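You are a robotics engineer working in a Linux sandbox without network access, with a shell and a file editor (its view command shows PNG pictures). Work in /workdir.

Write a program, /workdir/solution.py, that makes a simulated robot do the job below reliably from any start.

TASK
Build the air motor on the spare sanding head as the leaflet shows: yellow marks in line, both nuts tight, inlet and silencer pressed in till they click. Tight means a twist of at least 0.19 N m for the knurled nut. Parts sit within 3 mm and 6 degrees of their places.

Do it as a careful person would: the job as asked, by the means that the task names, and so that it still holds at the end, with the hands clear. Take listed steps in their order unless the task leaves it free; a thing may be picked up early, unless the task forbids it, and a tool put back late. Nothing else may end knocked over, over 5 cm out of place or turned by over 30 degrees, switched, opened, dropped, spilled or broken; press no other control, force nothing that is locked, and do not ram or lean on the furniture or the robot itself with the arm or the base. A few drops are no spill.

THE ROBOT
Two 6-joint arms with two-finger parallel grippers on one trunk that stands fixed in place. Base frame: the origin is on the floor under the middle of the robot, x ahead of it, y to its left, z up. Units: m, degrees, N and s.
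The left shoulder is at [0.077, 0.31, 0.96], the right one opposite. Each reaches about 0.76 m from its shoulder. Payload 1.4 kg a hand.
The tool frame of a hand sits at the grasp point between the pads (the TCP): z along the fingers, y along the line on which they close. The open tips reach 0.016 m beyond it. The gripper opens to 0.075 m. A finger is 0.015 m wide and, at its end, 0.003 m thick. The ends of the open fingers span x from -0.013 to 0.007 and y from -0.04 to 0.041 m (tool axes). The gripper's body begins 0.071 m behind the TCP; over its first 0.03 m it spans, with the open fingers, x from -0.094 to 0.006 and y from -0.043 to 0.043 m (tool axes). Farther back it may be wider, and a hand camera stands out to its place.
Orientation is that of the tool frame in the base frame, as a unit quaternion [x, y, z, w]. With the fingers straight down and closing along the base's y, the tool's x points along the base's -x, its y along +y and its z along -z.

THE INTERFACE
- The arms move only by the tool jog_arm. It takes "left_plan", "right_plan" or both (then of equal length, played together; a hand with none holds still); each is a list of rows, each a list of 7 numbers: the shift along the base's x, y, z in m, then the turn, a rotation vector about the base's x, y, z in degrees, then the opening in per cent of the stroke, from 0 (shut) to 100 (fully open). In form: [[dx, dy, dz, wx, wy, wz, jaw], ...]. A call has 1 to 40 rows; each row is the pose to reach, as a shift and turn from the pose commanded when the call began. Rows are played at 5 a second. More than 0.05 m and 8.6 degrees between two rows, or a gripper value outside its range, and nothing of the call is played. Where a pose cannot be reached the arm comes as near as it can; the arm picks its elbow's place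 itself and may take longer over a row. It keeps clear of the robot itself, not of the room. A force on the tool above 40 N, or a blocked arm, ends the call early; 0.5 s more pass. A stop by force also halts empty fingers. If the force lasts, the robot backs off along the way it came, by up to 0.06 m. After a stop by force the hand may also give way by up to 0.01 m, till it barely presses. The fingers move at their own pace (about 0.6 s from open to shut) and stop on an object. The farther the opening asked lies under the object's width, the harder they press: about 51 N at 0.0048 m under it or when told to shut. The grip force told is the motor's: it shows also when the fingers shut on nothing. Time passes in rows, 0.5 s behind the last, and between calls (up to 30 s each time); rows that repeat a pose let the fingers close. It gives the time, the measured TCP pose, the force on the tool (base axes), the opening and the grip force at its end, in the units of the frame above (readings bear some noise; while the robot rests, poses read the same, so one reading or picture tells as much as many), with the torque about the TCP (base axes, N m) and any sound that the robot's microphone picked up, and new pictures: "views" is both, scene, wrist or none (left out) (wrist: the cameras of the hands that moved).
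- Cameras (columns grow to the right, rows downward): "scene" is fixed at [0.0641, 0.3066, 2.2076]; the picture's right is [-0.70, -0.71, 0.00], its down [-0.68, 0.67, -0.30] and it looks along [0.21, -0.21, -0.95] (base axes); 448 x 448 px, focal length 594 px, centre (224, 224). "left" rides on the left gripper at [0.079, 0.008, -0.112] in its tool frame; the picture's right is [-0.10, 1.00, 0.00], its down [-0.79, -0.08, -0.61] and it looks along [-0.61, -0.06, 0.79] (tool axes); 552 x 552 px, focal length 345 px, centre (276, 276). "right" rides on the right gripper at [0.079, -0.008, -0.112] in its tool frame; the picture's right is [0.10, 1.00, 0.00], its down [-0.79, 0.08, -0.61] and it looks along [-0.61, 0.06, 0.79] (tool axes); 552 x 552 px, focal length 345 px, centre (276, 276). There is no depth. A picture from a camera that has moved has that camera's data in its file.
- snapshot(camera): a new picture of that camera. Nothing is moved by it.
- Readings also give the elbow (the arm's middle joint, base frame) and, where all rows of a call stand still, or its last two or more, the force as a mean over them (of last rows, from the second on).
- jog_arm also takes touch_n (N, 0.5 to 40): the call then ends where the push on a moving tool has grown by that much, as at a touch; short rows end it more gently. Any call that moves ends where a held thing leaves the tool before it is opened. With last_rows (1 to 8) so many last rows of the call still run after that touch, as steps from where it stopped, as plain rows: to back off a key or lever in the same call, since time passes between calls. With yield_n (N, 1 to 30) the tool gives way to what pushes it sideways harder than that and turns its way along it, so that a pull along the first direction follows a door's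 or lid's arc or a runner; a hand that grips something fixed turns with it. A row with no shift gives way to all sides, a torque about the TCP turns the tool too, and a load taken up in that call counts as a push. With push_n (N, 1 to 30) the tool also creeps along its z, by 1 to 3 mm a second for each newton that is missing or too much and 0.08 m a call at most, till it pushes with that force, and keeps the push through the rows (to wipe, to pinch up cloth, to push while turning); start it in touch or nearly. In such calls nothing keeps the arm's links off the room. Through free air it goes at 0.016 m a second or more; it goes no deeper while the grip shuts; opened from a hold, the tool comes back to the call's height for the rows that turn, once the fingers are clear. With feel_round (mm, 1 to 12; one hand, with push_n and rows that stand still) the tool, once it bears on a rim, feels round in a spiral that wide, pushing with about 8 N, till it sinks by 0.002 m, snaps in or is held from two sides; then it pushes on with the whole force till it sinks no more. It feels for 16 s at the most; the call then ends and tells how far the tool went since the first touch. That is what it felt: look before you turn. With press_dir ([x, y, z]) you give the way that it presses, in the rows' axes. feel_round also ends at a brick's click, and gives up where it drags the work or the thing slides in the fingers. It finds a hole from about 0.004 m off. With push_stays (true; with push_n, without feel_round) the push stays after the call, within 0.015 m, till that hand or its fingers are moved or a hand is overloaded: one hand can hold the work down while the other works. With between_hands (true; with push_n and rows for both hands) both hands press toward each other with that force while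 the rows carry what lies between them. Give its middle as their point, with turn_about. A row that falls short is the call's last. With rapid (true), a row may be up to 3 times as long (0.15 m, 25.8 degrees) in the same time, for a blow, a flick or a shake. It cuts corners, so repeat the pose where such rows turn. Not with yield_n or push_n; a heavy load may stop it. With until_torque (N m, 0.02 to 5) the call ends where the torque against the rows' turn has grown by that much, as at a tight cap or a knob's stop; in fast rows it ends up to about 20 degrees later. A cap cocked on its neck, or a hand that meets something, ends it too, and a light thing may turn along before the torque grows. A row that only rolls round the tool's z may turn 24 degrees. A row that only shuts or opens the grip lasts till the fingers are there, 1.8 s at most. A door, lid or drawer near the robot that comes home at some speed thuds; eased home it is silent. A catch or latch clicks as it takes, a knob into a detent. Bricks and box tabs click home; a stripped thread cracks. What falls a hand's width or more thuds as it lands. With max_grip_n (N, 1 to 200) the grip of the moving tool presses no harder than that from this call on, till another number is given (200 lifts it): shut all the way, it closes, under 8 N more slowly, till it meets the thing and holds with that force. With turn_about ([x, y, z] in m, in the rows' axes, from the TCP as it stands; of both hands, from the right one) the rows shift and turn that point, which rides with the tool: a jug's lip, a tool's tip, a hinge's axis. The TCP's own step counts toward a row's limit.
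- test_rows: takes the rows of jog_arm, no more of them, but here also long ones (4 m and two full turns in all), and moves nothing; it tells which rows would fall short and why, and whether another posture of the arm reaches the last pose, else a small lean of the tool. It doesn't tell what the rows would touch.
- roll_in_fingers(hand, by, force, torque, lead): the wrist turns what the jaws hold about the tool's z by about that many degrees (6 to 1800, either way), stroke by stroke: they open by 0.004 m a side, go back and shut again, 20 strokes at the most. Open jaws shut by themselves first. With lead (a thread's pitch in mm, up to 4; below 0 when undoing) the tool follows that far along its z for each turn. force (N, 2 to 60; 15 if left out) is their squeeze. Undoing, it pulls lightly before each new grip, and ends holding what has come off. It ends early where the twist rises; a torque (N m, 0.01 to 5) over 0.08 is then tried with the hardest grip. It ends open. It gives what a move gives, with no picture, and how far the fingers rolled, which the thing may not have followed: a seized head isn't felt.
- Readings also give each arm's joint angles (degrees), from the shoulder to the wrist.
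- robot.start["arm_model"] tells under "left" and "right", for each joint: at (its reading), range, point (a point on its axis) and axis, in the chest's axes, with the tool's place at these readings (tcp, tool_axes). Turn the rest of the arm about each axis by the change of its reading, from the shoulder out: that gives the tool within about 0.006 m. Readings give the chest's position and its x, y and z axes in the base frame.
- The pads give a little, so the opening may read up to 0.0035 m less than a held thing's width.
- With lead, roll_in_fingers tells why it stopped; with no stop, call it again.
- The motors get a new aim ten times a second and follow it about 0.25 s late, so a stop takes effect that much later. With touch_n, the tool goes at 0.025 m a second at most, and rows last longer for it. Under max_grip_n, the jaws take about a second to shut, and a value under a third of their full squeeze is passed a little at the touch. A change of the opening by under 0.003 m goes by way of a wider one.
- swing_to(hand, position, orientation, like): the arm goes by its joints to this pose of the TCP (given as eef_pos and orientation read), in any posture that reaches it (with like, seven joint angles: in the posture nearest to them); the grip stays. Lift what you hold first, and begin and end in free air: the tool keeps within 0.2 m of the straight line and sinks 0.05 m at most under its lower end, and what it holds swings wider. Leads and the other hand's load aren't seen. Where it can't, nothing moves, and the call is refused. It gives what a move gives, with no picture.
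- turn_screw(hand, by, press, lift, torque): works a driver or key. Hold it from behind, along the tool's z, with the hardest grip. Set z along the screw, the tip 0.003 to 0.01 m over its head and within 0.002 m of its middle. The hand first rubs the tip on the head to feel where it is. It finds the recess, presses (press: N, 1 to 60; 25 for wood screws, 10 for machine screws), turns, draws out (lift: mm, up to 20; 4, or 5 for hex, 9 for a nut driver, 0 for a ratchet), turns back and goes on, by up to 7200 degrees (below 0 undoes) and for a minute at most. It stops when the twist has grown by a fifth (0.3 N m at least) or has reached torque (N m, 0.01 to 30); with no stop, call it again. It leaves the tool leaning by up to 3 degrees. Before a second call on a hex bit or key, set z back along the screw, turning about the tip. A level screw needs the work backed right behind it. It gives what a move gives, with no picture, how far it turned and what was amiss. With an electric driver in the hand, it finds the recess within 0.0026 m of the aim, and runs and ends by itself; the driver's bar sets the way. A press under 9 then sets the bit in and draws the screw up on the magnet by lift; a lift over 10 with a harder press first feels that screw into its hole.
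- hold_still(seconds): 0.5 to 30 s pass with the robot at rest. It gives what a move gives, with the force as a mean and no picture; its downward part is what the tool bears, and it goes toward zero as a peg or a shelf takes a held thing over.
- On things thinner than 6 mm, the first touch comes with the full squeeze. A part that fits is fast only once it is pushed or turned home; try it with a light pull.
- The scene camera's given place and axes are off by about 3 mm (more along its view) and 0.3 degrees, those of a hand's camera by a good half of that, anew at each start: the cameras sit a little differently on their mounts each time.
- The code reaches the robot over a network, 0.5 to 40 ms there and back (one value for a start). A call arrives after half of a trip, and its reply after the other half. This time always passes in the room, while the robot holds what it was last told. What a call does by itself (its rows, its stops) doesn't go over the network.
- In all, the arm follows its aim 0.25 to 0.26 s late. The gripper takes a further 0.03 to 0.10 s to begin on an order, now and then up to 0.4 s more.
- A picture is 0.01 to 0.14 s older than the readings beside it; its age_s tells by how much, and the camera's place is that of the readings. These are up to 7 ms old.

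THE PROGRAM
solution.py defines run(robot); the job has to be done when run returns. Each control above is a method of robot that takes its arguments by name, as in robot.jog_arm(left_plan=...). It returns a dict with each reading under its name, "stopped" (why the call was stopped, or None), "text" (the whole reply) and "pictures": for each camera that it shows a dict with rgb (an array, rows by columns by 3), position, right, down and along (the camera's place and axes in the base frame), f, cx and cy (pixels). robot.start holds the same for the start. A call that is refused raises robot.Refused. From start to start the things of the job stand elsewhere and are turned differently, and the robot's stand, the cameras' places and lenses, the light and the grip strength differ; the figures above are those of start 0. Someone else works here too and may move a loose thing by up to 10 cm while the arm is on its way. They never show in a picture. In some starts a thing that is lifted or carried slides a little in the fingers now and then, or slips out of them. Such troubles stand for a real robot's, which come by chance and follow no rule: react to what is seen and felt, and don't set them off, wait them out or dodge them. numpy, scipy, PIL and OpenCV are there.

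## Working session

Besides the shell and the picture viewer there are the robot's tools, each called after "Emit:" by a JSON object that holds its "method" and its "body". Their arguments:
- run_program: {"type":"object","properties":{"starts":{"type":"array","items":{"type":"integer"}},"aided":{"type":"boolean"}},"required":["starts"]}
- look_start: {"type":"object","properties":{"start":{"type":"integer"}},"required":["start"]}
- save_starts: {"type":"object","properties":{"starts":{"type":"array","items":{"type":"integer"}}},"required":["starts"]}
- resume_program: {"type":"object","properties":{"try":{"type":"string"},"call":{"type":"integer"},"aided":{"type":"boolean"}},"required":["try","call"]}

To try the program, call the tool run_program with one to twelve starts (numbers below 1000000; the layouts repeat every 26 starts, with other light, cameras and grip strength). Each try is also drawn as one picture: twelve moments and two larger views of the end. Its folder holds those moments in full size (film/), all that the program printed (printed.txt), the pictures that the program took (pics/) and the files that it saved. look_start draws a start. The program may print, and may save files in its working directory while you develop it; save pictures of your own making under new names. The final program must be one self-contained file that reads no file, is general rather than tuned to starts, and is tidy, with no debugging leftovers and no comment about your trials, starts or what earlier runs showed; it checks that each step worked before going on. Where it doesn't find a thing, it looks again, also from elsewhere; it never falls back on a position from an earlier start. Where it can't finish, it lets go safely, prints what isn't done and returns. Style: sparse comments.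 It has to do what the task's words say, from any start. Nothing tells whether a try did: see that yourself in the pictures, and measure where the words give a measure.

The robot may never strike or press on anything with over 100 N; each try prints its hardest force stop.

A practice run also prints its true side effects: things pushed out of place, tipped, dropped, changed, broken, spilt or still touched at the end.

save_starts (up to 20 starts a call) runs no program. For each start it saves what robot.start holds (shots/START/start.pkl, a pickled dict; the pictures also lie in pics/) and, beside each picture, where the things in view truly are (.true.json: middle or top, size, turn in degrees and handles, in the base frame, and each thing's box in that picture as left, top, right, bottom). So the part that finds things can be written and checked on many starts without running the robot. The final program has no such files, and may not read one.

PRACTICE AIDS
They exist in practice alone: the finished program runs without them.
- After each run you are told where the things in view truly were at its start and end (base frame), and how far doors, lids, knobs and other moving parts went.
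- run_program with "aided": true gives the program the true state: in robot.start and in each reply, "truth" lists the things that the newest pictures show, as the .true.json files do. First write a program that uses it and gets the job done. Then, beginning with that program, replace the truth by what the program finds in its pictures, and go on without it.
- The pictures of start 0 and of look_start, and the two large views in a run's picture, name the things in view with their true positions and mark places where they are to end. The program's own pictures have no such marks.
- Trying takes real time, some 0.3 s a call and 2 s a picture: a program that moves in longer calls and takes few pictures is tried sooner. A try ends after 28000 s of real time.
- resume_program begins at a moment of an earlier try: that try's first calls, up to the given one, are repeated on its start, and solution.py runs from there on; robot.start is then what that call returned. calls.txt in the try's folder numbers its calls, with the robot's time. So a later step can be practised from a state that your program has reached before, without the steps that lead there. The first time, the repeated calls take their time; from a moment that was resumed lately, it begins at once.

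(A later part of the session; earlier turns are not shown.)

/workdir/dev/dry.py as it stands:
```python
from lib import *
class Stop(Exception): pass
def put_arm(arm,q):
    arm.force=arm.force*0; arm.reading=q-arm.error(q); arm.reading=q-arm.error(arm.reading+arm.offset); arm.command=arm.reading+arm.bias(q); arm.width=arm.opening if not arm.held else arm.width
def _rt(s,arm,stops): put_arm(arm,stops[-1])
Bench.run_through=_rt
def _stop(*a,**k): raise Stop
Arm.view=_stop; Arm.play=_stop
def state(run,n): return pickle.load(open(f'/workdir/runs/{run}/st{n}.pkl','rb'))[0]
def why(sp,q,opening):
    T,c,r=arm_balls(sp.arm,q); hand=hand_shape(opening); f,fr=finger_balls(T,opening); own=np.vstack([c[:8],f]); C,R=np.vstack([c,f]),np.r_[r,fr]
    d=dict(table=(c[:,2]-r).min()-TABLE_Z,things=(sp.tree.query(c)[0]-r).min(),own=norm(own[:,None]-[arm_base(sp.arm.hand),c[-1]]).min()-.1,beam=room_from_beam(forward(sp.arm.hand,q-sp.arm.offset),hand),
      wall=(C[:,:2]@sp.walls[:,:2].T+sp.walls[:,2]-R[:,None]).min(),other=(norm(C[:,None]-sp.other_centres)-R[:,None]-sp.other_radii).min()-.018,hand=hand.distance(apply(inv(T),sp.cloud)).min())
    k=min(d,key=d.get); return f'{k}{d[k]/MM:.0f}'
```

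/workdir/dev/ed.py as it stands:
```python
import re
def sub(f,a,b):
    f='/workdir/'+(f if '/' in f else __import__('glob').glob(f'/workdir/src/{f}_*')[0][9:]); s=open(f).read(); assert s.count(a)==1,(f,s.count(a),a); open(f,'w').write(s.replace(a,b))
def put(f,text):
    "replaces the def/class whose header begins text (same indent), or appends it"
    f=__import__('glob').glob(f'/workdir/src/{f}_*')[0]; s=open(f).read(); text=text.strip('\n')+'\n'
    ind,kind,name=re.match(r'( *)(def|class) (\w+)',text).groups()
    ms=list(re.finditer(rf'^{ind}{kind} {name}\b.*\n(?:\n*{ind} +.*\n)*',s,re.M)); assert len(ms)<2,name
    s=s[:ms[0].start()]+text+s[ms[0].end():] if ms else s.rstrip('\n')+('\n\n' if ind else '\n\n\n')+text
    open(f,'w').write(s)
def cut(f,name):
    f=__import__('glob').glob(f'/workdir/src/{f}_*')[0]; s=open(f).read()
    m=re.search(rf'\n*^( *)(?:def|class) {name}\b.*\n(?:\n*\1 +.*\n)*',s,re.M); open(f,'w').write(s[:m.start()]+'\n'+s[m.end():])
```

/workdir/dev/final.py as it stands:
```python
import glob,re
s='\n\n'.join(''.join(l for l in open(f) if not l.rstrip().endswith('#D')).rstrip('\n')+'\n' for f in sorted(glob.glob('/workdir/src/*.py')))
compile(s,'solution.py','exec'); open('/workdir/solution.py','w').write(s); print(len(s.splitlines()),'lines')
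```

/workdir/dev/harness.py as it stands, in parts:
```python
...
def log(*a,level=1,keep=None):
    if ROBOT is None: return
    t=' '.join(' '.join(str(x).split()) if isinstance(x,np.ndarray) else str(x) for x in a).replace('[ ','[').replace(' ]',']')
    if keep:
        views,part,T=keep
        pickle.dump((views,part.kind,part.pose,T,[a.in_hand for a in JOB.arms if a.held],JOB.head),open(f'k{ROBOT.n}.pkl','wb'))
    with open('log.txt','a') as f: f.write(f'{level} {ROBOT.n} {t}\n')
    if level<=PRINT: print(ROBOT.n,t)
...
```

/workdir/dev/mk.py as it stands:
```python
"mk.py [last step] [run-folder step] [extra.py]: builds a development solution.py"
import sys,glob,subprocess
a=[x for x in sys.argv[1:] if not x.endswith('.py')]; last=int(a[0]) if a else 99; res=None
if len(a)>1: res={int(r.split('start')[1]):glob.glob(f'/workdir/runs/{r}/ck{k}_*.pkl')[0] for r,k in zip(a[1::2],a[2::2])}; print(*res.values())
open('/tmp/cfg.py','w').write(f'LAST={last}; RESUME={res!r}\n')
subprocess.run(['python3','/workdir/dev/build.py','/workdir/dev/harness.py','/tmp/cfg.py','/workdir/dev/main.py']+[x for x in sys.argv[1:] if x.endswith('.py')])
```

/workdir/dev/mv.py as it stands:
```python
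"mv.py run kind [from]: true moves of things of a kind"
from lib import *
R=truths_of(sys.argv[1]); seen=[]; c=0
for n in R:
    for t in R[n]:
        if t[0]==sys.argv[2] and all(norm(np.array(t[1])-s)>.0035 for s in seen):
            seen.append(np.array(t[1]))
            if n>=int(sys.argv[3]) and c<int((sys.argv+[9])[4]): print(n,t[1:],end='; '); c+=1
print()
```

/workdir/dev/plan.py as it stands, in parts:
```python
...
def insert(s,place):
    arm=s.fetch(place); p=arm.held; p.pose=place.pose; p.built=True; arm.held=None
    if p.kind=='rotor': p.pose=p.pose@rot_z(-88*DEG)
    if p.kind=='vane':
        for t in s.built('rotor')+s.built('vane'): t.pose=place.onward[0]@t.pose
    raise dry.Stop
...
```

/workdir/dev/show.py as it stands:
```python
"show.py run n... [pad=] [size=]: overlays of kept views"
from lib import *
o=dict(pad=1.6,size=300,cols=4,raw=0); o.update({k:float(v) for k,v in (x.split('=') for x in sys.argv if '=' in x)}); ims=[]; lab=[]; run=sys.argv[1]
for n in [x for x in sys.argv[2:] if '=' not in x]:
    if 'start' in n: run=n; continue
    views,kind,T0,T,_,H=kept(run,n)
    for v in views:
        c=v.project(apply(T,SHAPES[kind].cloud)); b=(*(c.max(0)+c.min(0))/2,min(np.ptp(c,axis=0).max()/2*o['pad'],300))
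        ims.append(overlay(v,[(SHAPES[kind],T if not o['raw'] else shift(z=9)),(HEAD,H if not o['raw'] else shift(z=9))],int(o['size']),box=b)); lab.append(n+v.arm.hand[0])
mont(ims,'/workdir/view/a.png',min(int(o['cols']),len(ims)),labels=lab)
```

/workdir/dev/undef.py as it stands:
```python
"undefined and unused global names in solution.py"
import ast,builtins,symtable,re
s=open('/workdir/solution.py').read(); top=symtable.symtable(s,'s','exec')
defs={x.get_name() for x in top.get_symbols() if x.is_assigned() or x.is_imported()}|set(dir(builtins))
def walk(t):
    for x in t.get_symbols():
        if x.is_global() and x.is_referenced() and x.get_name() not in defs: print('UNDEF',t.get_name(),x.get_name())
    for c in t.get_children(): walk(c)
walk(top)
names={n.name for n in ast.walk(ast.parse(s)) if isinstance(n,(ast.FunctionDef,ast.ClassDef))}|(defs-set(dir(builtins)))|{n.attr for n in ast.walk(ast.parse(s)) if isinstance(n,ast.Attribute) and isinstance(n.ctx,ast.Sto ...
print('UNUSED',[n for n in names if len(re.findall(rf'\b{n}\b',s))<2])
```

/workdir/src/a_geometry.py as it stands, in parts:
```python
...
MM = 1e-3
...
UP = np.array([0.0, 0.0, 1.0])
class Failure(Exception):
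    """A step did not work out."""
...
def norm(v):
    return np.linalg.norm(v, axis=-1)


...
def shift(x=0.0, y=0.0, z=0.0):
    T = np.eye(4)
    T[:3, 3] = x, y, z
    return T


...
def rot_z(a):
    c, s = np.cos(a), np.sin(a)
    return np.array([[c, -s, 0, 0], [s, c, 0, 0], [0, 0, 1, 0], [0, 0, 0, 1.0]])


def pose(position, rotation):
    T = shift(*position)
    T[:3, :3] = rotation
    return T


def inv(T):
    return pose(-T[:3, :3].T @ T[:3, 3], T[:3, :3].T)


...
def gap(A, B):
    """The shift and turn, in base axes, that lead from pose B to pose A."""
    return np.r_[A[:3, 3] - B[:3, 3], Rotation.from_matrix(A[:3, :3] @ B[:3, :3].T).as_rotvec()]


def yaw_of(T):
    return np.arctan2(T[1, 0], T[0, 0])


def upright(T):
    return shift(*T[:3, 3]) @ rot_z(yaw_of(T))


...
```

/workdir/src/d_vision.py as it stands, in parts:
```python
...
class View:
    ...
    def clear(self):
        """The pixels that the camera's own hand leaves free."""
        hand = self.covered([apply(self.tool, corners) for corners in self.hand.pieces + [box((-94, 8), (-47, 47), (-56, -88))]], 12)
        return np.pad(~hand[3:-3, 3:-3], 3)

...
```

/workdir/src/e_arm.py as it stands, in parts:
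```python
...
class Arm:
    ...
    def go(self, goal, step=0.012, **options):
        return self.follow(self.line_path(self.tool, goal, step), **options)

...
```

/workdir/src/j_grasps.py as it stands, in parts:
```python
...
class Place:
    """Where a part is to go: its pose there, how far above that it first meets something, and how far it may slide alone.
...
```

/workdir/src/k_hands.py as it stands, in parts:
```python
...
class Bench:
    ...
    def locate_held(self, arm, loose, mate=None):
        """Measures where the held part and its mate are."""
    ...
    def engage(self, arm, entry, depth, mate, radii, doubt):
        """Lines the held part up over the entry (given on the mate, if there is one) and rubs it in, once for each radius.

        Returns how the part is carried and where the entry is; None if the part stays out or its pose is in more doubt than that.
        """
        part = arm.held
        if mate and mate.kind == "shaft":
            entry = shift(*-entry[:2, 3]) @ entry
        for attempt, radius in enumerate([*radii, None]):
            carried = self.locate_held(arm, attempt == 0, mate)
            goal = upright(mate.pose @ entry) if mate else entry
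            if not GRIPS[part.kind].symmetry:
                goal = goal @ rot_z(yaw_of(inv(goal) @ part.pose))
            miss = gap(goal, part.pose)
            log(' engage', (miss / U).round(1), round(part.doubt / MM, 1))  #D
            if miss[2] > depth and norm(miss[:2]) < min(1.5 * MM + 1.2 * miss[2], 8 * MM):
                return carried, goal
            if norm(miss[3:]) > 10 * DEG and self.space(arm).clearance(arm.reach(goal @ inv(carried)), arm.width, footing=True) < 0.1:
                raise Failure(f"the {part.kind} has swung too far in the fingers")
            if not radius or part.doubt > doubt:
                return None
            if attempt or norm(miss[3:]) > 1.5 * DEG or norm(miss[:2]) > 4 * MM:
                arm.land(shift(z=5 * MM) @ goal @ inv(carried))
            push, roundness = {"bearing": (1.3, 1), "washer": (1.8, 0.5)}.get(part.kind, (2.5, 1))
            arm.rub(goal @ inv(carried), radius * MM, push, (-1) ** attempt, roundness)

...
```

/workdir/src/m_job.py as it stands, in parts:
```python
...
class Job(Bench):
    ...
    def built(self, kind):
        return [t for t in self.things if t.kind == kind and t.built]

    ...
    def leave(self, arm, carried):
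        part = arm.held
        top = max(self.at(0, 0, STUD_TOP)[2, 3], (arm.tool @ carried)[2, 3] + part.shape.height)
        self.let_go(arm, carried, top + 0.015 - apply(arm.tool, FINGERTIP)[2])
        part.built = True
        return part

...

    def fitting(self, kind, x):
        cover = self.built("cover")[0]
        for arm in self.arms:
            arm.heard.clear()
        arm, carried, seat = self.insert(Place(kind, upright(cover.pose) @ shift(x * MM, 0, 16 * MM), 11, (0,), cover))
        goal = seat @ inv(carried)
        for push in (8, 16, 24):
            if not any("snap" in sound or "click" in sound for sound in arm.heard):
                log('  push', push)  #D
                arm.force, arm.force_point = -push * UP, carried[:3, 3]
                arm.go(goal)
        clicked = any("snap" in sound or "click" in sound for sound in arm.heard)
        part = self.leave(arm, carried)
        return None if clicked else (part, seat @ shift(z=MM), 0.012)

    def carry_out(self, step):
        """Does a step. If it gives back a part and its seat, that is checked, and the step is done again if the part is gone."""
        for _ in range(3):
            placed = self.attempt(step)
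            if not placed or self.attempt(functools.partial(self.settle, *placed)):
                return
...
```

```bash
cd /workdir/dev; ./lg 037_start79 692 698 2 | cut -c1-100;  ./lg 037_start79 734 738 2 | cut -c1-100; ./lg 037_start79 858 868 2 | cut -c1-100; python3 mv.py 037_start79 nut 600 6; python3 show.py 037_start79 694 696 698 736 738 860 862 size=330 pad=3 cols=4
```

```text
692 inspect [-.3 .4 .6 -.3 -.4 -14.8] .83 78
692 STEP 17 1453 None
692 FETCH nut [.531 .009 .75] left .37 pitch -15
694 relocate nut [3.3 -1.1 2.9 .1 0 0] .89 73
695 land [-.1 -.24 -.03 -.09 .12 -.03] [.8 -1.1 2.1] q3 35
696 relocate nut [-.5 .2 -.1 0 0 0] .91 70
696 pick miss [-1.3 1.2 -2.2] [.1 .4 .1]
697 land [.24 .22 .09 .28 -.96 -.12] [-2.6 1. -2.4] q3 37
698 relocate nut [-2.7 -.5 -.2 0 0 0] .2 61
698 TROUBLE the nut is not where it was
734 STOCK missing [] []
734 FETCH nut [.533 .009 .75] left .46 pitch 50
736 relocate nut [.9 -2.2 .2 .2 -.1 0] .85 87
737 land [-.06 0 .07 .72 .38 -.32] [-2.5 1.5 -1.4] q3 49
738 relocate nut [1.4 -.7 1.3 0 0 0] .32 83
738 TROUBLE the nut is not where it was
858 STOCK missing [] []
858 FETCH nut [.527 .009 .75] left .04 pitch -15
860 relocate nut [.7 .4 -.8 0 0 0] .83 54
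861 land [-.03 -.12 -.31 -.23 -.01 .23] [2.6 -1.4 2.6] q3 31
862 relocate nut [1.3 .1 .7 0 0 0] .82 51
862 pick miss [-1.2 1.4 -1.8] [.3 .6 -.2]
863 land [-.18 .59 -1.68 .51 .11 .34] [.9 -1.6 .3] q3 31
864 relocate nut [-.3 -.9 .9 0 0 0] .84 50
864 pick miss [-1.2 .8 .6] [.1 .5 -.1]
865 width 23.4 18.5
615 ([0.44, 0.084, 0.89], [0.881, 0.899], 105.0); 682 ([0.44, 0.084, 0.886], [0.877, 0.896], 124.0); 697 ([0.531, 0.01, 0.762], [0.747, 0.776], -22.0); 737 ([0.528, 0.009, 0.759], [0.75, 0.768], -27.0); 866 ([0.527, 0.009, 0.796], [0.787, 0.806], -28.0); 868 ([0.44, 0.013, 0.919], [0.91, 0.928], -25.0); 
```

View /workdir/view/a.png

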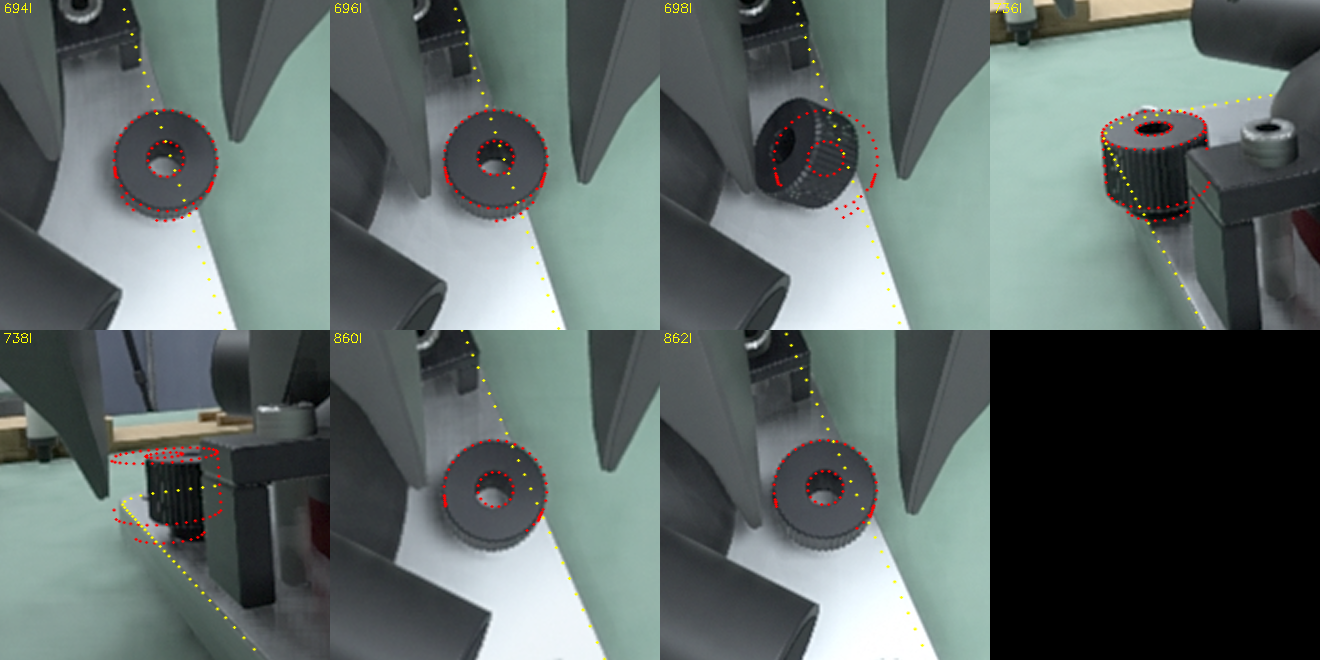

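```bash
cd /workdir/dev; cat > e1.py <<'E'
from ed import *
sub('k','''            if miss[2] > depth and norm(miss[:2]) < min(1.5 * MM + 1.2 * miss[2], 8 * MM):''','''            if miss[2] > depth and norm(miss[:2]) < min(1.5 * MM + 1.2 * miss[2], (3.5 if part.kind == "nut" else 8) * MM):''')
put('m','''
    def fitting(self, kind, x):
        def clicked():
            return any("snap" in sound or "click" in sound for sound in arm.heard)

        cover = self.built("cover")[0]
        for arm in self.arms:
            arm.heard.clear()
        arm, carried, seat = self.insert(Place(kind, upright(cover.pose) @ shift(x * MM, 0, 16 * MM), 11, (0,), cover))
        for push in (6, 12, 20, 26):
            if not clicked():
                carried = self.locate_held(arm, True)
                log('  push', push, (gap(arm.held.pose, seat) / U).round(1))  #D
                if arm.held.pose[2, 3] - seat[2, 3] > 8 * MM:
                    raise Failure(f"the {kind} is not in its port")
                arm.force, arm.force_point = -push * UP, carried[:3, 3]
                arm.go(seat @ rot_z(yaw_of(inv(seat) @ arm.held.pose)) @ inv(carried))
        part = self.leave(arm, carried)
        return None if clicked() else (part, seat @ shift(z=MM), 0.012)
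''')
E
python3 e1.py; (V=1 BG=1 python3 plan.py 0 1 2 3 4 5 6 7 8 9 10 11 12 13 > /tmp/pa.txt 2>&1 &); V=1 timeout 570 python3 plan.py 14 15 16 17 18 19 20 21 22 23 24 25 > /tmp/pb.txt 2>&1; cat /tmp/pa.txt /tmp/pb.txt | sed -E 's/\[[^]]*\]//g; s/ +/ /g' | tr '\n' ' ' | sed -E 's/ ([0-9]+ [0-9]+ )(D|F|R|A| )/\n\1\2/g'; echo; echo BEFORE; cat /tmp/plan_before.txt | sed -E 's/\[[^]]*\]//g; s/ +/ /g' | tr '\n' ' ' | sed -E 's/ ([0-9]+ [0-9]+ )(D|F|R|A| )/\n\1\2/g' | tail -n +5
```

```text
0 11 
1 21 DETOUR cylinder 0 left 1.67  DETOUR cover 0 right 1.59  FETCH nut left .35 pitch 40
2 9 DETOUR cylinder 0 left 1.35  DETOUR cover 0 right 1.38
3 10 DETOUR cylinder 0 left .54  DETOUR plate 0 right 1.35
4 13 DETOUR cylinder 0 left .69  FETCH cylinder right .73 pitch 50  ASIDE inlet right 1.86  DETOUR plate 0 right 1.01  DETOUR cover 0 right .95  RAKE nut -45 expect -55
5 15 DETOUR cylinder 0 left 1.54
6 16  7 12 DETOUR cover 0 right 1.38
8 22 DETOUR plate 0 right .21  DETOUR cover 0 right 1.86
9 12 DETOUR cover 0 right 1.47  FETCH washer right .71 pitch 35  FETCH washer right .73 pitch 25  FAIL 20 no silencer is to be seen
10 18 DETOUR cover 0 right 1.57
11 19 DETOUR cylinder 0 left 1.55  FETCH vane left .52 pitch 25  DETOUR plate 0 left 1.03
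14 4 RAKE cylinder 180 expect 165  RAKE cylinder 165 expect 135  FAIL 7 no vane is to be seen
15 12 DETOUR cylinder 0 left 1.55  DETOUR plate 0 left 1.53
16 12 DETOUR plate 0 right 1.29  DETOUR cylinder 0 left 1.39  DETOUR plate 0 left 1.34  DETOUR cover 0 right 1.33
17 16  18 23 DETOUR plate 0 left 1.52  FETCH bearing right .74 pitch -35
19 18 DETOUR cylinder 0 left 1.65  DETOUR cover 0 right 1.49  FETCH washer right .73 pitch -25
20 13 DETOUR plate 0 left 1.43
21 15 ASIDE silencer right 1.9  RAKE plate 12 expect 24  RAKE plate 24 expect 36  RAKE plate 36 expect 48  RAKE plate 48 expect 58  FETCH plate left .59 pitch 45  RAKE cover -137 expect -107
22 16 RAKE cylinder 127 expect 115  RAKE cover -5 expect -31  FETCH washer right .72 pitch 25  FETCH washer right .73 pitch 15  FAIL 17 no nut is to be seen
23 17 RAKE rotor -115 expect -115  DETOUR plate 0 left 1.55
24 31 RAKE bearing 137 expect 136  RAKE bearing 136 expect 135  RAKE bearing 135 expect 132  DETOUR cover 0 right 1.65
25 14 DETOUR plate 0 left 1.29  DETOUR cover 0 right 1.53  RAKE nut 82 expect 82  RAKE nut 82 expect 72 
BEFORE
4 10 DETOUR cylinder 0 left .74  ASIDE inlet right 1.87  DETOUR plate 0 right 1.01  DETOUR cover 0 right .97  RAKE nut -45 expect -55
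5 12 DETOUR cylinder 0 left 1.55
6 12  7 9 DETOUR cover 0 right 1.38
8 16 DETOUR plate 0 right .21  DETOUR cover 0 right 1.87
9 9 DETOUR cover 0 right 1.47  FETCH washer right .71 pitch 35  FETCH washer right .73 pitch 25  FAIL 20 no silencer is to be seen
10 14 DETOUR cover 0 right 1.57
11 15 DETOUR cylinder 0 left 1.58  FETCH vane left .52 pitch 25  DETOUR plate 0 left 1.03
12 16 DETOUR cylinder 0 left 1.45  FETCH vane left .5 pitch 25  DETOUR cover 0 right 1.6
13 13 DETOUR plate 0 right 1.6
14 3 RAKE cylinder 180 expect 165  RAKE cylinder 165 expect 135  FAIL 7 no vane is to be seen
15 10 DETOUR cylinder 0 left 1.55  DETOUR plate 0 left 1.53
16 10 DETOUR plate 0 right 1.29  DETOUR cylinder 0 left 1.41  DETOUR plate 0 left 1.34  DETOUR cover 0 right 1.34
17 13  18 16 DETOUR plate 0 left 1.52  FETCH bearing right .74 pitch -35
19 14 DETOUR cylinder 0 left 1.65  DETOUR cover 0 right 1.49  FETCH washer right .73 pitch -25
20 10 DETOUR plate 0 left 1.43
21 9 ASIDE silencer right 1.9  RAKE plate 12 expect 24  RAKE plate 24 expect 36  RAKE plate 36 expect 48  RAKE plate 48 expect 58  FETCH plate left .59 pitch 45  RAKE cover -137 expect -107
22 12 RAKE cylinder 127 expect 115  RAKE cover -5 expect -31  FETCH washer right .72 pitch 25  FETCH washer right .73 pitch 15  FAIL 17 no nut is to be seen
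23 14 RAKE rotor -115 expect -115  DETOUR plate 0 left 1.55
24 26 RAKE bearing 137 expect 136  RAKE bearing 136 expect 135  RAKE bearing 135 expect 132  DETOUR cover 0 right 1.65
25 12 DETOUR plate 0 left 1.29  DETOUR cover 0 right 1.54  RAKE nut 82 expect 82  RAKE nut 82 expect 72 
```

```bash
cd /workdir/dev; pkill -f plan.py; python3 final.py && python3 undef.py; python3 mk.py 21
```

```text
2565 lines
UNUSED ['run']
```

Emit:
{"method": "run_program", "body": {"starts": [132,120,121,131,118,126,108,128,117,119,123,124], "aided": true}}

```text
start 132: the program ran to its end; ended at 1772 s after 937 calls; force stops 0; side effects: none; picture: runs/039_start132/film.png
truly, at the start (base frame, m): ball bearing middle [0.385, -0.176, 0.744], turned -49.0 degrees; ball bearing middle [0.419, -0.261, 0.744], turned 32.0 degrees; motor shaft middle [0.641, 0.231, 0.781], turned -84.0 degrees; end plate middle [0.451, 0.127, 0.745], turned 11.0 degrees; end plate middle [0.387, 0.003, 0.745], turned 102.0 degrees; rotor middle [0.554, 0.447, 0.755], turned 9.0 degrees; motor cylinder middle [0.443, 0.34, 0.755], turned 71.0 degrees; vane middle [0.533, 0.269, 0.761], turned -84.0 degrees; vane middle [0.565, 0.272, 0.761], turned -84.0 degrees; vane middle [0.597, 0.276, 0.761], turned -84.0 degrees; vane middle [0.629, 0.279, 0.761], turned -84.0 degrees; vane middle [0.661, 0.282, 0.761], turned -84.0 degrees; motor cover middle [0.622, -0.226, 0.754], turned 16.0 degrees; washer middle [0.486, -0.352, 0.757], turned -124.0 degrees; washer middle [0.461, -0.388, 0.757], turned -124.0 degrees; knurled nut middle [0.377, -0.324, 0.749], turned -121.0 degrees
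truly, at the end (base frame, m): end plate middle [0.54, -0.052, 0.855], turned 90.0 degrees; end plate middle [0.54, -0.052, 0.815], turned 90.0 degrees; motor cylinder middle [0.54, -0.052, 0.835], turned -90.0 degrees; motor cover middle [0.54, -0.052, 0.873], turned -90.0 degrees; washer middle [0.54, -0.016, 0.877], turned -70.0 degrees; knurled nut middle [0.54, -0.016, 0.886], turned -42.0 degrees; knurled nut middle [0.54, -0.088, 0.886], turned -66.0 degrees; air inlet middle [0.523, -0.052, 0.899], turned 103.0 degrees; silencer middle [0.556, -0.052, 0.901], turned -31.0 degrees; parts board middle [0.53, -0.408, 0.75], turned -125.0 degrees; vane block middle [0.597, 0.254, 0.754], turned -84.0 degrees
real 1818 cpu 138 calls 937

start 120: the program ran to its end; ended at 1748 s after 932 calls; force stops 0; side effects: none; picture: runs/039_start120/film.png
truly, at the start (base frame, m): ball bearing middle [0.307, -0.058, 0.744], turned -10.0 degrees; ball bearing middle [0.349, -0.408, 0.744], turned -39.0 degrees; motor shaft middle [0.625, 0.279, 0.781], turned -90.0 degrees; end plate middle [0.315, 0.035, 0.745], turned 8.0 degrees; end plate middle [0.352, -0.289, 0.745], turned 16.0 degrees; rotor middle [0.617, 0.151, 0.755], turned 171.0 degrees; motor cylinder middle [0.524, 0.163, 0.755], turned 68.0 degrees; vane middle [0.521, 0.328, 0.761], turned -90.0 degrees; vane middle [0.553, 0.328, 0.761], turned -90.0 degrees; vane middle [0.585, 0.328, 0.761], turned -90.0 degrees; vane middle [0.617, 0.328, 0.761], turned -90.0 degrees; vane middle [0.649, 0.328, 0.761], turned -90.0 degrees; motor cover middle [0.492, -0.224, 0.754], turned -1.0 degrees; washer middle [0.47, -0.382, 0.757], turned -86.0 degrees; washer middle [0.473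, -0.426, 0.757], turned -86.0 degrees; knurled nut middle [0.586, -0.308, 0.749], turned 34.0 degrees
truly, at the end (base frame, m): end plate middle [0.49, -0.052, 0.855], turned 90.0 degrees; end plate middle [0.49, -0.051, 0.815], turned 90.0 degrees; motor cylinder middle [0.49, -0.052, 0.835], turned -90.0 degrees; motor cover middle [0.49, -0.052, 0.873], turned -91.0 degrees; washer middle [0.49, -0.088, 0.877], turned -63.0 degrees; washer middle [0.49, -0.016, 0.877], turned -52.0 degrees; knurled nut middle [0.49, -0.088, 0.886], turned 44.0 degrees; knurled nut middle [0.49, -0.016, 0.886], turned 30.0 degrees; air inlet middle [0.474, -0.051, 0.899], turned 146.0 degrees; silencer middle [0.507, -0.052, 0.901], turned 44.0 degrees; parts board middle [0.539, -0.399, 0.75], turned -86.0 degrees; vane block middle [0.583, 0.306, 0.754], turned -90.0 degrees
real 1635 cpu 260 calls 932

start 121: the program ran to its end; ended at 1520 s after 798 calls; force stops 0; side effects: none; picture: runs/039_start121/film.png
truly, at the start (base frame, m): ball bearing middle [0.258, 0.015, 0.744], turned 173.0 degrees; ball bearing middle [0.297, -0.35, 0.744], turned -152.0 degrees; motor shaft middle [0.528, 0.298, 0.781], turned -93.0 degrees; end plate middle [0.33, 0.415, 0.745], turned 48.0 degrees; end plate middle [0.336, -0.492, 0.745], turned 46.0 degrees; rotor middle [0.717, 0.245, 0.755], turned 162.0 degrees; motor cylinder middle [0.512, 0.161, 0.755], turned 19.0 degrees; vane middle [0.426, 0.352, 0.761], turned -93.0 degrees; vane middle [0.458, 0.351, 0.761], turned -93.0 degrees; vane middle [0.49, 0.349, 0.761], turned -93.0 degrees; vane middle [0.522, 0.347, 0.761], turned -93.0 degrees; vane middle [0.554, 0.346, 0.761], turned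 -93.0 degrees; motor cover middle [0.675, -0.427, 0.754], turned 164.0 degrees; washer middle [0.407, -0.315, 0.757], turned -90.0 degrees; washer middle [0.407, -0.359, 0.757], turned -90.0 degrees; knurled nut middle [0.253, -0.114, 0.749], turned -177.0 degrees
truly, at the end (base frame, m): end plate middle [0.44, -0.002, 0.855], turned -90.0 degrees; end plate middle [0.44, -0.002, 0.815], turned 90.0 degrees; motor cylinder middle [0.44, -0.002, 0.835], turned -90.0 degrees; motor cover middle [0.44, -0.002, 0.873], turned -91.0 degrees; washer middle [0.44, -0.038, 0.877], turned -51.0 degrees; washer middle [0.44, 0.034, 0.877], turned -24.0 degrees; knurled nut middle [0.44, 0.034, 0.886], turned -137.0 degrees; knurled nut middle [0.44, -0.038, 0.886], turned -130.0 degrees; air inlet middle [0.424, -0.002, 0.899], turned 169.0 degrees; silencer middle [0.457, -0.002, 0.901], turned -180.0 degrees; vane block middle [0.488, 0.327, 0.754], turned -92.0 degrees; parts board middle [0.475, -0.337, 0.75], turned -90.0 degrees
the cylinder is not where it was; trying again
real 1514 cpu 156 calls 798

start 131: the program ran to its end; ended at 1580 s after 809 calls; force stops 0; side effects: none; picture: runs/039_start131/film.png
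truly, at the start (base frame, m): ball bearing middle [0.261, -0.044, 0.744], turned 109.0 degrees; ball bearing middle [0.389, -0.103, 0.744], turned -152.0 degrees; motor shaft middle [0.533, 0.367, 0.781], turned -98.0 degrees; end plate middle [0.319, 0.409, 0.745], turned 47.0 degrees; end plate middle [0.563, -0.413, 0.745], turned 178.0 degrees; rotor middle [0.67, 0.377, 0.755], turned -160.0 degrees; motor cylinder middle [0.398, 0.262, 0.755], turned 116.0 degrees; vane middle [0.437, 0.429, 0.761], turned -98.0 degrees; vane middle [0.468, 0.425, 0.761], turned -98.0 degrees; vane middle [0.5, 0.421, 0.761], turned -98.0 degrees; vane middle [0.532, 0.416, 0.761], turned -98.0 degrees; vane middle [0.563, 0.412, 0.761], turned -98.0 degrees; motor cover middle [0.309, -0.397, 0.754], turned 155.0 degrees; washer middle [0.417, -0.25, 0.757], turned -91.0 degrees; washer middle [0.416, -0.294, 0.757], turned -91.0 degrees; knurled nut middle [0.318, -0.21, 0.749], turned 152.0 degrees
truly, at the end (base frame, m): end plate middle [0.44, 0.049, 0.815], turned -90.0 degrees; end plate middle [0.44, 0.048, 0.855], turned -90.0 degrees; motor cylinder middle [0.44, 0.049, 0.835], turned -90.0 degrees; motor cover middle [0.44, 0.048, 0.873], turned -90.0 degrees; washer middle [0.44, 0.084, 0.877], turned -40.0 degrees; knurled nut middle [0.44, 0.084, 0.886], turned 117.0 degrees; knurled nut middle [0.44, 0.012, 0.886], turned 94.0 degrees; air inlet middle [0.423, 0.048, 0.899], turned 19.0 degrees; silencer middle [0.456, 0.048, 0.901], turned 169.0 degrees; vane block middle [0.496, 0.397, 0.754], turned -98.0 degrees; parts board middle [0.485, -0.272, 0.75], turned -91.0 degrees
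real 1569 cpu 156 calls 809

start 118: the program ran to its end; ended at 2188 s after 1173 calls; force stops 0; side effects: none; picture: runs/039_start118/film.png
truly, at the start (base frame, m): ball bearing middle [0.367, 0.139, 0.744], turned -101.0 degrees; ball bearing middle [0.384, -0.119, 0.744], turned -120.0 degrees; motor shaft middle [0.64, 0.25, 0.781], turned -91.0 degrees; end plate middle [0.406, 0.238, 0.745], turned 94.0 degrees; end plate middle [0.411, -0.198, 0.745], turned 1.0 degrees; rotor middle [0.367, 0.35, 0.755], turned 28.0 degrees; motor cylinder middle [0.802, 0.337, 0.755], turned 90.0 degrees; vane middle [0.601, 0.3, 0.761], turned -91.0 degrees; vane middle [0.633, 0.299, 0.761], turned -91.0 degrees; vane middle [0.665, 0.299, 0.761], turned -91.0 degrees; motor cover middle [0.556, -0.149, 0.754], turned 175.0 degrees; washer middle [0.549, -0.241, 0.757], turned -92.0 degrees; washer middle [0.547, -0.285, 0.757], turned -92.0 degrees; knurled nut middle [0.389, -0.115, 0.757], turned 90.0 degrees; knurled nut middle [0.47, -0.113, 0.749], turned 108.0 degrees; air inlet middle [0.473, -0.357, 0.762], turned -112.0 degrees
truly, at the end (base frame, m): end plate middle [0.54, 0.048, 0.815], turned 90.0 degrees; end plate middle [0.54, 0.048, 0.855], turned -90.0 degrees; motor cylinder middle [0.54, 0.048, 0.835], turned -90.0 degrees; motor cover middle [0.54, 0.048, 0.873], turned -89.0 degrees; washer middle [0.54, 0.084, 0.877], turned -58.0 degrees; knurled nut middle [0.54, 0.012, 0.886], turned -53.0 degrees; knurled nut middle [0.54, 0.084, 0.886], turned 108.0 degrees; air inlet middle [0.523, 0.047, 0.899], turned -125.0 degrees; silencer middle [0.556, 0.048, 0.901], turned 14.0 degrees; vane block middle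 [0.599, 0.278, 0.754], turned -91.0 degrees; parts board middle [0.616, -0.266, 0.75], turned -92.0 degrees
the plate is not where it was; trying again
the arms came too close to each other; trying again
real 2204 cpu 354 calls 1173

start 126: the program ran to its end; ended at 1367 s after 782 calls; force stops 0; side effects: none; picture: runs/039_start126/film.png
truly, at the start (base frame, m): ball bearing middle [0.515, 0.232, 0.744], turned 114.0 degrees; ball bearing middle [0.549, -0.147, 0.744], turned 91.0 degrees; motor shaft middle [0.603, 0.33, 0.781], turned -93.0 degrees; end plate middle [0.418, 0.3, 0.745], turned -69.0 degrees; end plate middle [0.451, -0.192, 0.745], turned 25.0 degrees; rotor middle [0.578, 0.171, 0.755], turned -160.0 degrees; motor cylinder middle [0.799, 0.366, 0.755], turned 37.0 degrees; vane middle [0.501, 0.384, 0.761], turned -93.0 degrees; vane middle [0.533, 0.382, 0.761], turned -93.0 degrees; vane middle [0.565, 0.381, 0.761], turned -93.0 degrees; vane middle [0.597, 0.379, 0.761], turned -93.0 degrees; vane middle [0.629, 0.377, 0.761], turned -93.0 degrees; motor cover middle [0.637, -0.216, 0.754], turned -95.0 degrees; washer middle [0.409, -0.308, 0.757], turned -82.0 degrees; washer middle [0.415, -0.352, 0.757], turned -82.0 degrees; knurled nut middle [0.548, -0.216, 0.749], turned 36.0 degrees
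truly, at the end (base frame, m): ball bearing middle [0.549, -0.147, 0.744], turned 91.0 degrees; motor shaft middle [0.54, -0.002, 0.833], turned -112.0 degrees; end plate middle [0.54, -0.002, 0.815], turned -90.0 degrees; end plate middle [0.451, -0.192, 0.745], turned 25.0 degrees; rotor middle [0.54, -0.002, 0.835], turned 109.0 degrees; motor cylinder middle [0.585, 0.158, 0.769], turned -26.0 degrees; motor cover middle [0.637, -0.216, 0.754], turned -95.0 degrees; washer middle [0.409, -0.308, 0.757], turned -82.0 degrees; washer middle [0.415, -0.352, 0.757], turned -82.0 degrees; knurled nut middle [0.548, -0.216, 0.749], turned 36.0 degrees; knurled nut middle [0.521, -0.44, 0.749], turned -141.0 degrees; air inlet middle [0.657, -0.403, 0.762], turned -103.0 degrees; silencer middle [0.442, -0.214, 0.774], turned 166.0 degrees; parts board middle [0.48, -0.321, 0.75], turned -82.0 degrees; vane block middle [0.533, 0.371, 0.754], turned -86.0 degrees
the cylinder slipped out of the fingers; trying again
the cylinder slipped out of the fingers; trying again
no cylinder is to be seen; trying again
no cylinder is to be seen; trying again
no cylinder is to be seen; trying again
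step 4 782 sol.Lost: no cylinder is to be seen

real 1661 cpu 655 calls 782

start 108: the program ran to its end; ended at 1694 s after 895 calls; force stops 0; side effects: none; picture: runs/039_start108/film.png
truly, at the start (base frame, m): ball bearing middle [0.377, 0.055, 0.744], turned -160.0 degrees; ball bearing middle [0.385, -0.131, 0.744], turned -114.0 degrees; motor shaft middle [0.63, 0.247, 0.781], turned -62.0 degrees; end plate middle [0.378, 0.269, 0.745], turned 25.0 degrees; end plate middle [0.499, -0.216, 0.745], turned -103.0 degrees; rotor middle [0.431, 0.172, 0.755], turned -177.0 degrees; motor cylinder middle [0.555, 0.492, 0.755], turned -172.0 degrees; vane middle [0.515, 0.242, 0.761], turned -62.0 degrees; vane middle [0.544, 0.257, 0.761], turned -62.0 degrees; vane middle [0.572, 0.272, 0.761], turned -62.0 degrees; vane middle [0.6, 0.287, 0.761], turned -62.0 degrees; vane middle [0.628, 0.302, 0.761], turned -62.0 degrees; motor cover middle [0.395, -0.298, 0.754], turned -180.0 degrees; washer middle [0.615, -0.223, 0.757], turned -77.0 degrees; washer middle [0.625, -0.266, 0.757], turned -77.0 degrees; knurled nut middle [0.372, -0.038, 0.749], turned 4.0 degrees
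truly, at the end (base frame, m): end plate middle [0.54, -0.002, 0.815], turned -90.0 degrees; end plate middle [0.54, -0.002, 0.855], turned -90.0 degrees; motor cylinder middle [0.54, -0.002, 0.835], turned -90.0 degrees; motor cover middle [0.54, -0.002, 0.873], turned -91.0 degrees; washer middle [0.54, 0.034, 0.877], turned -61.0 degrees; knurled nut middle [0.54, 0.034, 0.886], turned 56.0 degrees; knurled nut middle [0.54, -0.038, 0.886], turned -124.0 degrees; air inlet middle [0.524, -0.002, 0.899], turned -40.0 degrees; silencer middle [0.557, -0.002, 0.901], turned 113.0 degrees; vane block middle [0.581, 0.252, 0.754], turned -62.0 degrees
real 1691 cpu 171 calls 895

start 128: the program ran to its end; ended at 1844 s after 970 calls; force stops 0; side effects: none; picture: runs/039_start128/film.png
truly, at the start (base frame, m): ball bearing middle [0.333, 0.343, 0.744], turned -176.0 degrees; ball bearing middle [0.639, -0.104, 0.744], turned 47.0 degrees; motor shaft middle [0.572, 0.429, 0.781], turned -84.0 degrees; end plate middle [0.32, 0.209, 0.745], turned -16.0 degrees; end plate middle [0.311, 0.027, 0.745], turned -76.0 degrees; rotor middle [0.478, 0.565, 0.755], turned 74.0 degrees; motor cylinder middle [0.548, 0.32, 0.755], turned 27.0 degrees; vane middle [0.463, 0.466, 0.761], turned -84.0 degrees; vane middle [0.495, 0.469, 0.761], turned -84.0 degrees; vane middle [0.527, 0.473, 0.761], turned -84.0 degrees; vane middle [0.559, 0.476, 0.761], turned -84.0 degrees; vane middle [0.591, 0.48, 0.761], turned -84.0 degrees; motor cover middle [0.352, -0.177, 0.754], turned 174.0 degrees; washer middle [0.457, -0.215, 0.757], turned -90.0 degrees; washer middle [0.457, -0.259, 0.757], turned -90.0 degrees; knurled nut middle [0.5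, -0.054, 0.749], turned -129.0 degrees
truly, at the end (base frame, m): end plate middle [0.49, 0.098, 0.855], turned 90.0 degrees; end plate middle [0.49, 0.098, 0.815], turned -90.0 degrees; motor cylinder middle [0.49, 0.098, 0.835], turned -90.0 degrees; motor cover middle [0.49, 0.098, 0.873], turned -90.0 degrees; washer middle [0.49, 0.134, 0.877], turned -54.0 degrees; knurled nut middle [0.49, 0.134, 0.886], turned -130.0 degrees; knurled nut middle [0.49, 0.062, 0.886], turned -32.0 degrees; air inlet middle [0.473, 0.097, 0.899], turned -71.0 degrees; silencer middle [0.506, 0.098, 0.901], turned -104.0 degrees; vane block middle [0.528, 0.449, 0.754], turned -83.0 degrees; parts board middle [0.525, -0.237, 0.75], turned -90.0 degrees
the plate is not where it was; trying again
the fingers missed the bearing; trying again
real 1930 cpu 249 calls 970

start 117: the program ran to its end; ended at 1419 s after 748 calls; force stops 0; side effects: none; picture: runs/039_start117/film.png
truly, at the start (base frame, m): ball bearing middle [0.387, 0.177, 0.744], turned 68.0 degrees; ball bearing middle [0.29, -0.044, 0.744], turned 87.0 degrees; motor shaft middle [0.573, 0.298, 0.781], turned -110.0 degrees; end plate middle [0.288, -0.135, 0.745], turned -13.0 degrees; end plate middle [0.299, -0.266, 0.745], turned -125.0 degrees; rotor middle [0.492, 0.203, 0.755], turned -8.0 degrees; motor cylinder middle [0.328, 0.379, 0.755], turned -4.0 degrees; vane middle [0.492, 0.38, 0.761], turned -110.0 degrees; vane middle [0.522, 0.369, 0.761], turned -110.0 degrees; vane middle [0.553, 0.358, 0.761], turned -110.0 degrees; vane middle [0.583, 0.347, 0.761], turned -110.0 degrees; vane middle [0.613, 0.336, 0.761], turned -110.0 degrees; motor cover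 middle [0.505, -0.198, 0.754], turned 87.0 degrees; washer middle [0.407, -0.315, 0.757], turned -90.0 degrees; washer middle [0.407, -0.359, 0.757], turned -90.0 degrees; knurled nut middle [0.435, -0.482, 0.749], turned 16.0 degrees
truly, at the end (base frame, m): end plate middle [0.44, -0.002, 0.855], turned 90.0 degrees; end plate middle [0.44, -0.001, 0.815], turned -90.0 degrees; motor cylinder middle [0.44, -0.002, 0.835], turned -90.0 degrees; motor cover middle [0.44, -0.002, 0.873], turned -90.0 degrees; washer middle [0.44, -0.038, 0.877], turned -55.0 degrees; washer middle [0.44, 0.034, 0.877], turned -54.0 degrees; knurled nut middle [0.44, 0.034, 0.886], turned 126.0 degrees; knurled nut middle [0.44, -0.038, 0.886], turned 123.0 degrees; air inlet middle [0.423, -0.002, 0.899], turned -86.0 degrees; silencer middle [0.456, -0.002, 0.901], turned -53.0 degrees; parts board middle [0.475, -0.337, 0.75], turned -90.0 degrees; vane block middle [0.544, 0.335, 0.754], turned -109.0 degrees
real 1410 cpu 131 calls 748

start 119: the program ran to its end; ended at 1720 s after 900 calls; force stops 0; side effects: none; picture: runs/039_start119/film.png
truly, at the start (base frame, m): ball bearing middle [0.44, 0.323, 0.744], turned -78.0 degrees; ball bearing middle [0.389, -0.302, 0.744], turned -44.0 degrees; motor shaft middle [0.626, 0.251, 0.781], turned -100.0 degrees; end plate middle [0.529, 0.136, 0.745], turned -86.0 degrees; end plate middle [0.506, -0.254, 0.745], turned -163.0 degrees; rotor middle [0.289, 0.087, 0.755], turned -82.0 degrees; motor cylinder middle [0.392, 0.231, 0.755], turned 106.0 degrees; vane middle [0.532, 0.317, 0.761], turned -100.0 degrees; vane middle [0.564, 0.311, 0.761], turned -100.0 degrees; vane middle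 [0.595, 0.306, 0.761], turned -100.0 degrees; vane middle [0.627, 0.301, 0.761], turned -100.0 degrees; vane middle [0.658, 0.296, 0.761], turned -100.0 degrees; motor cover middle [0.332, -0.1, 0.754], turned -41.0 degrees; washer middle [0.464, -0.339, 0.757], turned -94.0 degrees; washer middle [0.461, -0.382, 0.757], turned -94.0 degrees; knurled nut middle [0.375, -0.229, 0.749], turned -125.0 degrees
truly, at the end (base frame, m): end plate middle [0.49, -0.051, 0.855], turned -90.0 degrees; end plate middle [0.49, -0.052, 0.815], turned -90.0 degrees; motor cylinder middle [0.49, -0.052, 0.835], turned -90.0 degrees; motor cover middle [0.49, -0.052, 0.873], turned -90.0 degrees; washer middle [0.49, -0.016, 0.877], turned -68.0 degrees; knurled nut middle [0.49, -0.088, 0.886], turned -70.0 degrees; knurled nut middle [0.49, -0.016, 0.886], turned 152.0 degrees; air inlet middle [0.473, -0.052, 0.899], turned 5.0 degrees; silencer middle [0.506, -0.051, 0.901], turned 91.0 degrees; parts board middle [0.53, -0.366, 0.75], turned -94.0 degrees; vane block middle [0.591, 0.284, 0.754], turned -99.0 degrees
the cylinder is not where it was; trying again
real 1914 cpu 167 calls 900

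start 123: the program ran to its end; ended at 1916 s after 982 calls; force stops 0; side effects: none; picture: runs/039_start123/film.png
truly, at the start (base frame, m): ball bearing middle [0.28, 0.054, 0.744], turned 28.0 degrees; ball bearing middle [0.313, -0.105, 0.744], turned 102.0 degrees; motor shaft middle [0.555, 0.36, 0.781], turned -94.0 degrees; end plate middle [0.344, 0.225, 0.745], turned 43.0 degrees; end plate middle [0.379, -0.139, 0.745], turned -86.0 degrees; rotor middle [0.429, 0.494, 0.755], turned -82.0 degrees; motor cylinder middle [0.35, 0.426, 0.755], turned 179.0 degrees; vane middle [0.455, 0.417, 0.761], turned -94.0 degrees; vane middle [0.487, 0.414, 0.761], turned -94.0 degrees; vane middle [0.519, 0.412, 0.761], turned -94.0 degrees; vane middle [0.551, 0.41, 0.761], turned -94.0 degrees; vane middle [0.583, 0.407, 0.761], turned -94.0 degrees; motor cover middle [0.495, -0.15, 0.754], turned 25.0 degrees; washer middle [0.307, -0.305, 0.757], turned -85.0 degrees; washer middle [0.311, -0.349, 0.757], turned -85.0 degrees; knurled nut middle [0.261, -0.118, 0.749], turned 43.0 degrees
truly, at the end (base frame, m): end plate middle [0.44, 0.049, 0.815], turned -90.0 degrees; end plate middle [0.44, 0.048, 0.855], turned -90.0 degrees; motor cylinder middle [0.44, 0.049, 0.835], turned -90.0 degrees; motor cover middle [0.44, 0.049, 0.873], turned -90.0 degrees; washer middle [0.44, 0.084, 0.877], turned -156.0 degrees; knurled nut middle [0.44, 0.084, 0.886], turned 83.0 degrees; knurled nut middle [0.44, 0.012, 0.886], turned -162.0 degrees; air inlet middle [0.423, 0.049, 0.899], turned -136.0 degrees; silencer middle [0.456, 0.049, 0.901], turned -62.0 degrees; parts board middle [0.377, -0.322, 0.75], turned -85.0 degrees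; vane block middle [0.516, 0.389, 0.754], turned -94.0 degrees
the vane slipped out of the fingers; trying again
the nut is not where it was; trying again
real 2166 cpu 219 calls 982

start 124: the program ran to its end; ended at 1089 s after 603 calls; force stops 0; side effects: none; picture: runs/039_start124/film.png
truly, at the start (base frame, m): ball bearing middle [0.297, -0.102, 0.744], turned 64.0 degrees; ball bearing middle [0.299, -0.011, 0.744], turned 40.0 degrees; motor shaft middle [0.568, 0.247, 0.781], turned -85.0 degrees; end plate middle [0.308, 0.243, 0.745], turned -12.0 degrees; end plate middle [0.292, -0.403, 0.745], turned 18.0 degrees; rotor middle [0.331, 0.098, 0.755], turned 108.0 degrees; motor cylinder middle [0.468, 0.109, 0.755], turned -158.0 degrees; vane middle [0.461, 0.287, 0.761], turned -85.0 degrees; vane middle [0.493, 0.29, 0.761], turned -85.0 degrees; vane middle [0.525, 0.292, 0.761], turned -85.0 degrees; vane middle [0.557, 0.295, 0.761], turned -85.0 degrees; vane middle [0.588, 0.297, 0.761], turned -85.0 degrees; motor cover middle [0.509, -0.303, 0.754], turned -90.0 degrees; washer middle [0.447, -0.402, 0.757], turned -94.0 degrees; washer middle [0.444, -0.445, 0.757], turned -94.0 degrees; knurled nut middle [0.275, -0.292, 0.749], turned 141.0 degrees
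truly, at the end (base frame, m): ball bearing middle [0.299, -0.011, 0.744], turned 40.0 degrees; motor shaft middle [0.439, -0.102, 0.833], turned -117.0 degrees; end plate middle [0.308, 0.243, 0.745], turned -12.0 degrees; end plate middle [0.44, -0.102, 0.815], turned -90.0 degrees; rotor middle [0.439, -0.102, 0.835], turned 69.0 degrees; motor cylinder middle [0.44, -0.102, 0.835], turned -90.0 degrees; vane middle [0.601, 0.303, 0.761], turned -84.0 degrees; motor cover middle [0.509, -0.303, 0.754], turned -90.0 degrees; washer middle [0.447, -0.402, 0.757], turned -94.0 degrees; washer middle [0.444, -0.445, 0.757], turned -94.0 degrees; knurled nut middle [0.275, -0.292, 0.749], turned 141.0 degrees; knurled nut middle [0.338, -0.481, 0.749], turned -45.0 degrees; air inlet middle [0.429, -0.232, 0.762], turned -104.0 degrees; silencer middle [0.435, -0.545, 0.764], turned -168.0 degrees; vane block middle [0.529, 0.276, 0.754], turned -89.0 degrees; parts board middle [0.513, -0.429, 0.75], turned -94.0 degrees
the vane is not where it was; trying again
the fingers missed the vane; trying again
no grasp takes the vane to its place; trying again
the fingers missed the vane; trying again
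the fingers missed the vane; trying again
step 9 603 sol.Failure: no grasp takes the vane to its place

real 1110 cpu 244 calls 603
```

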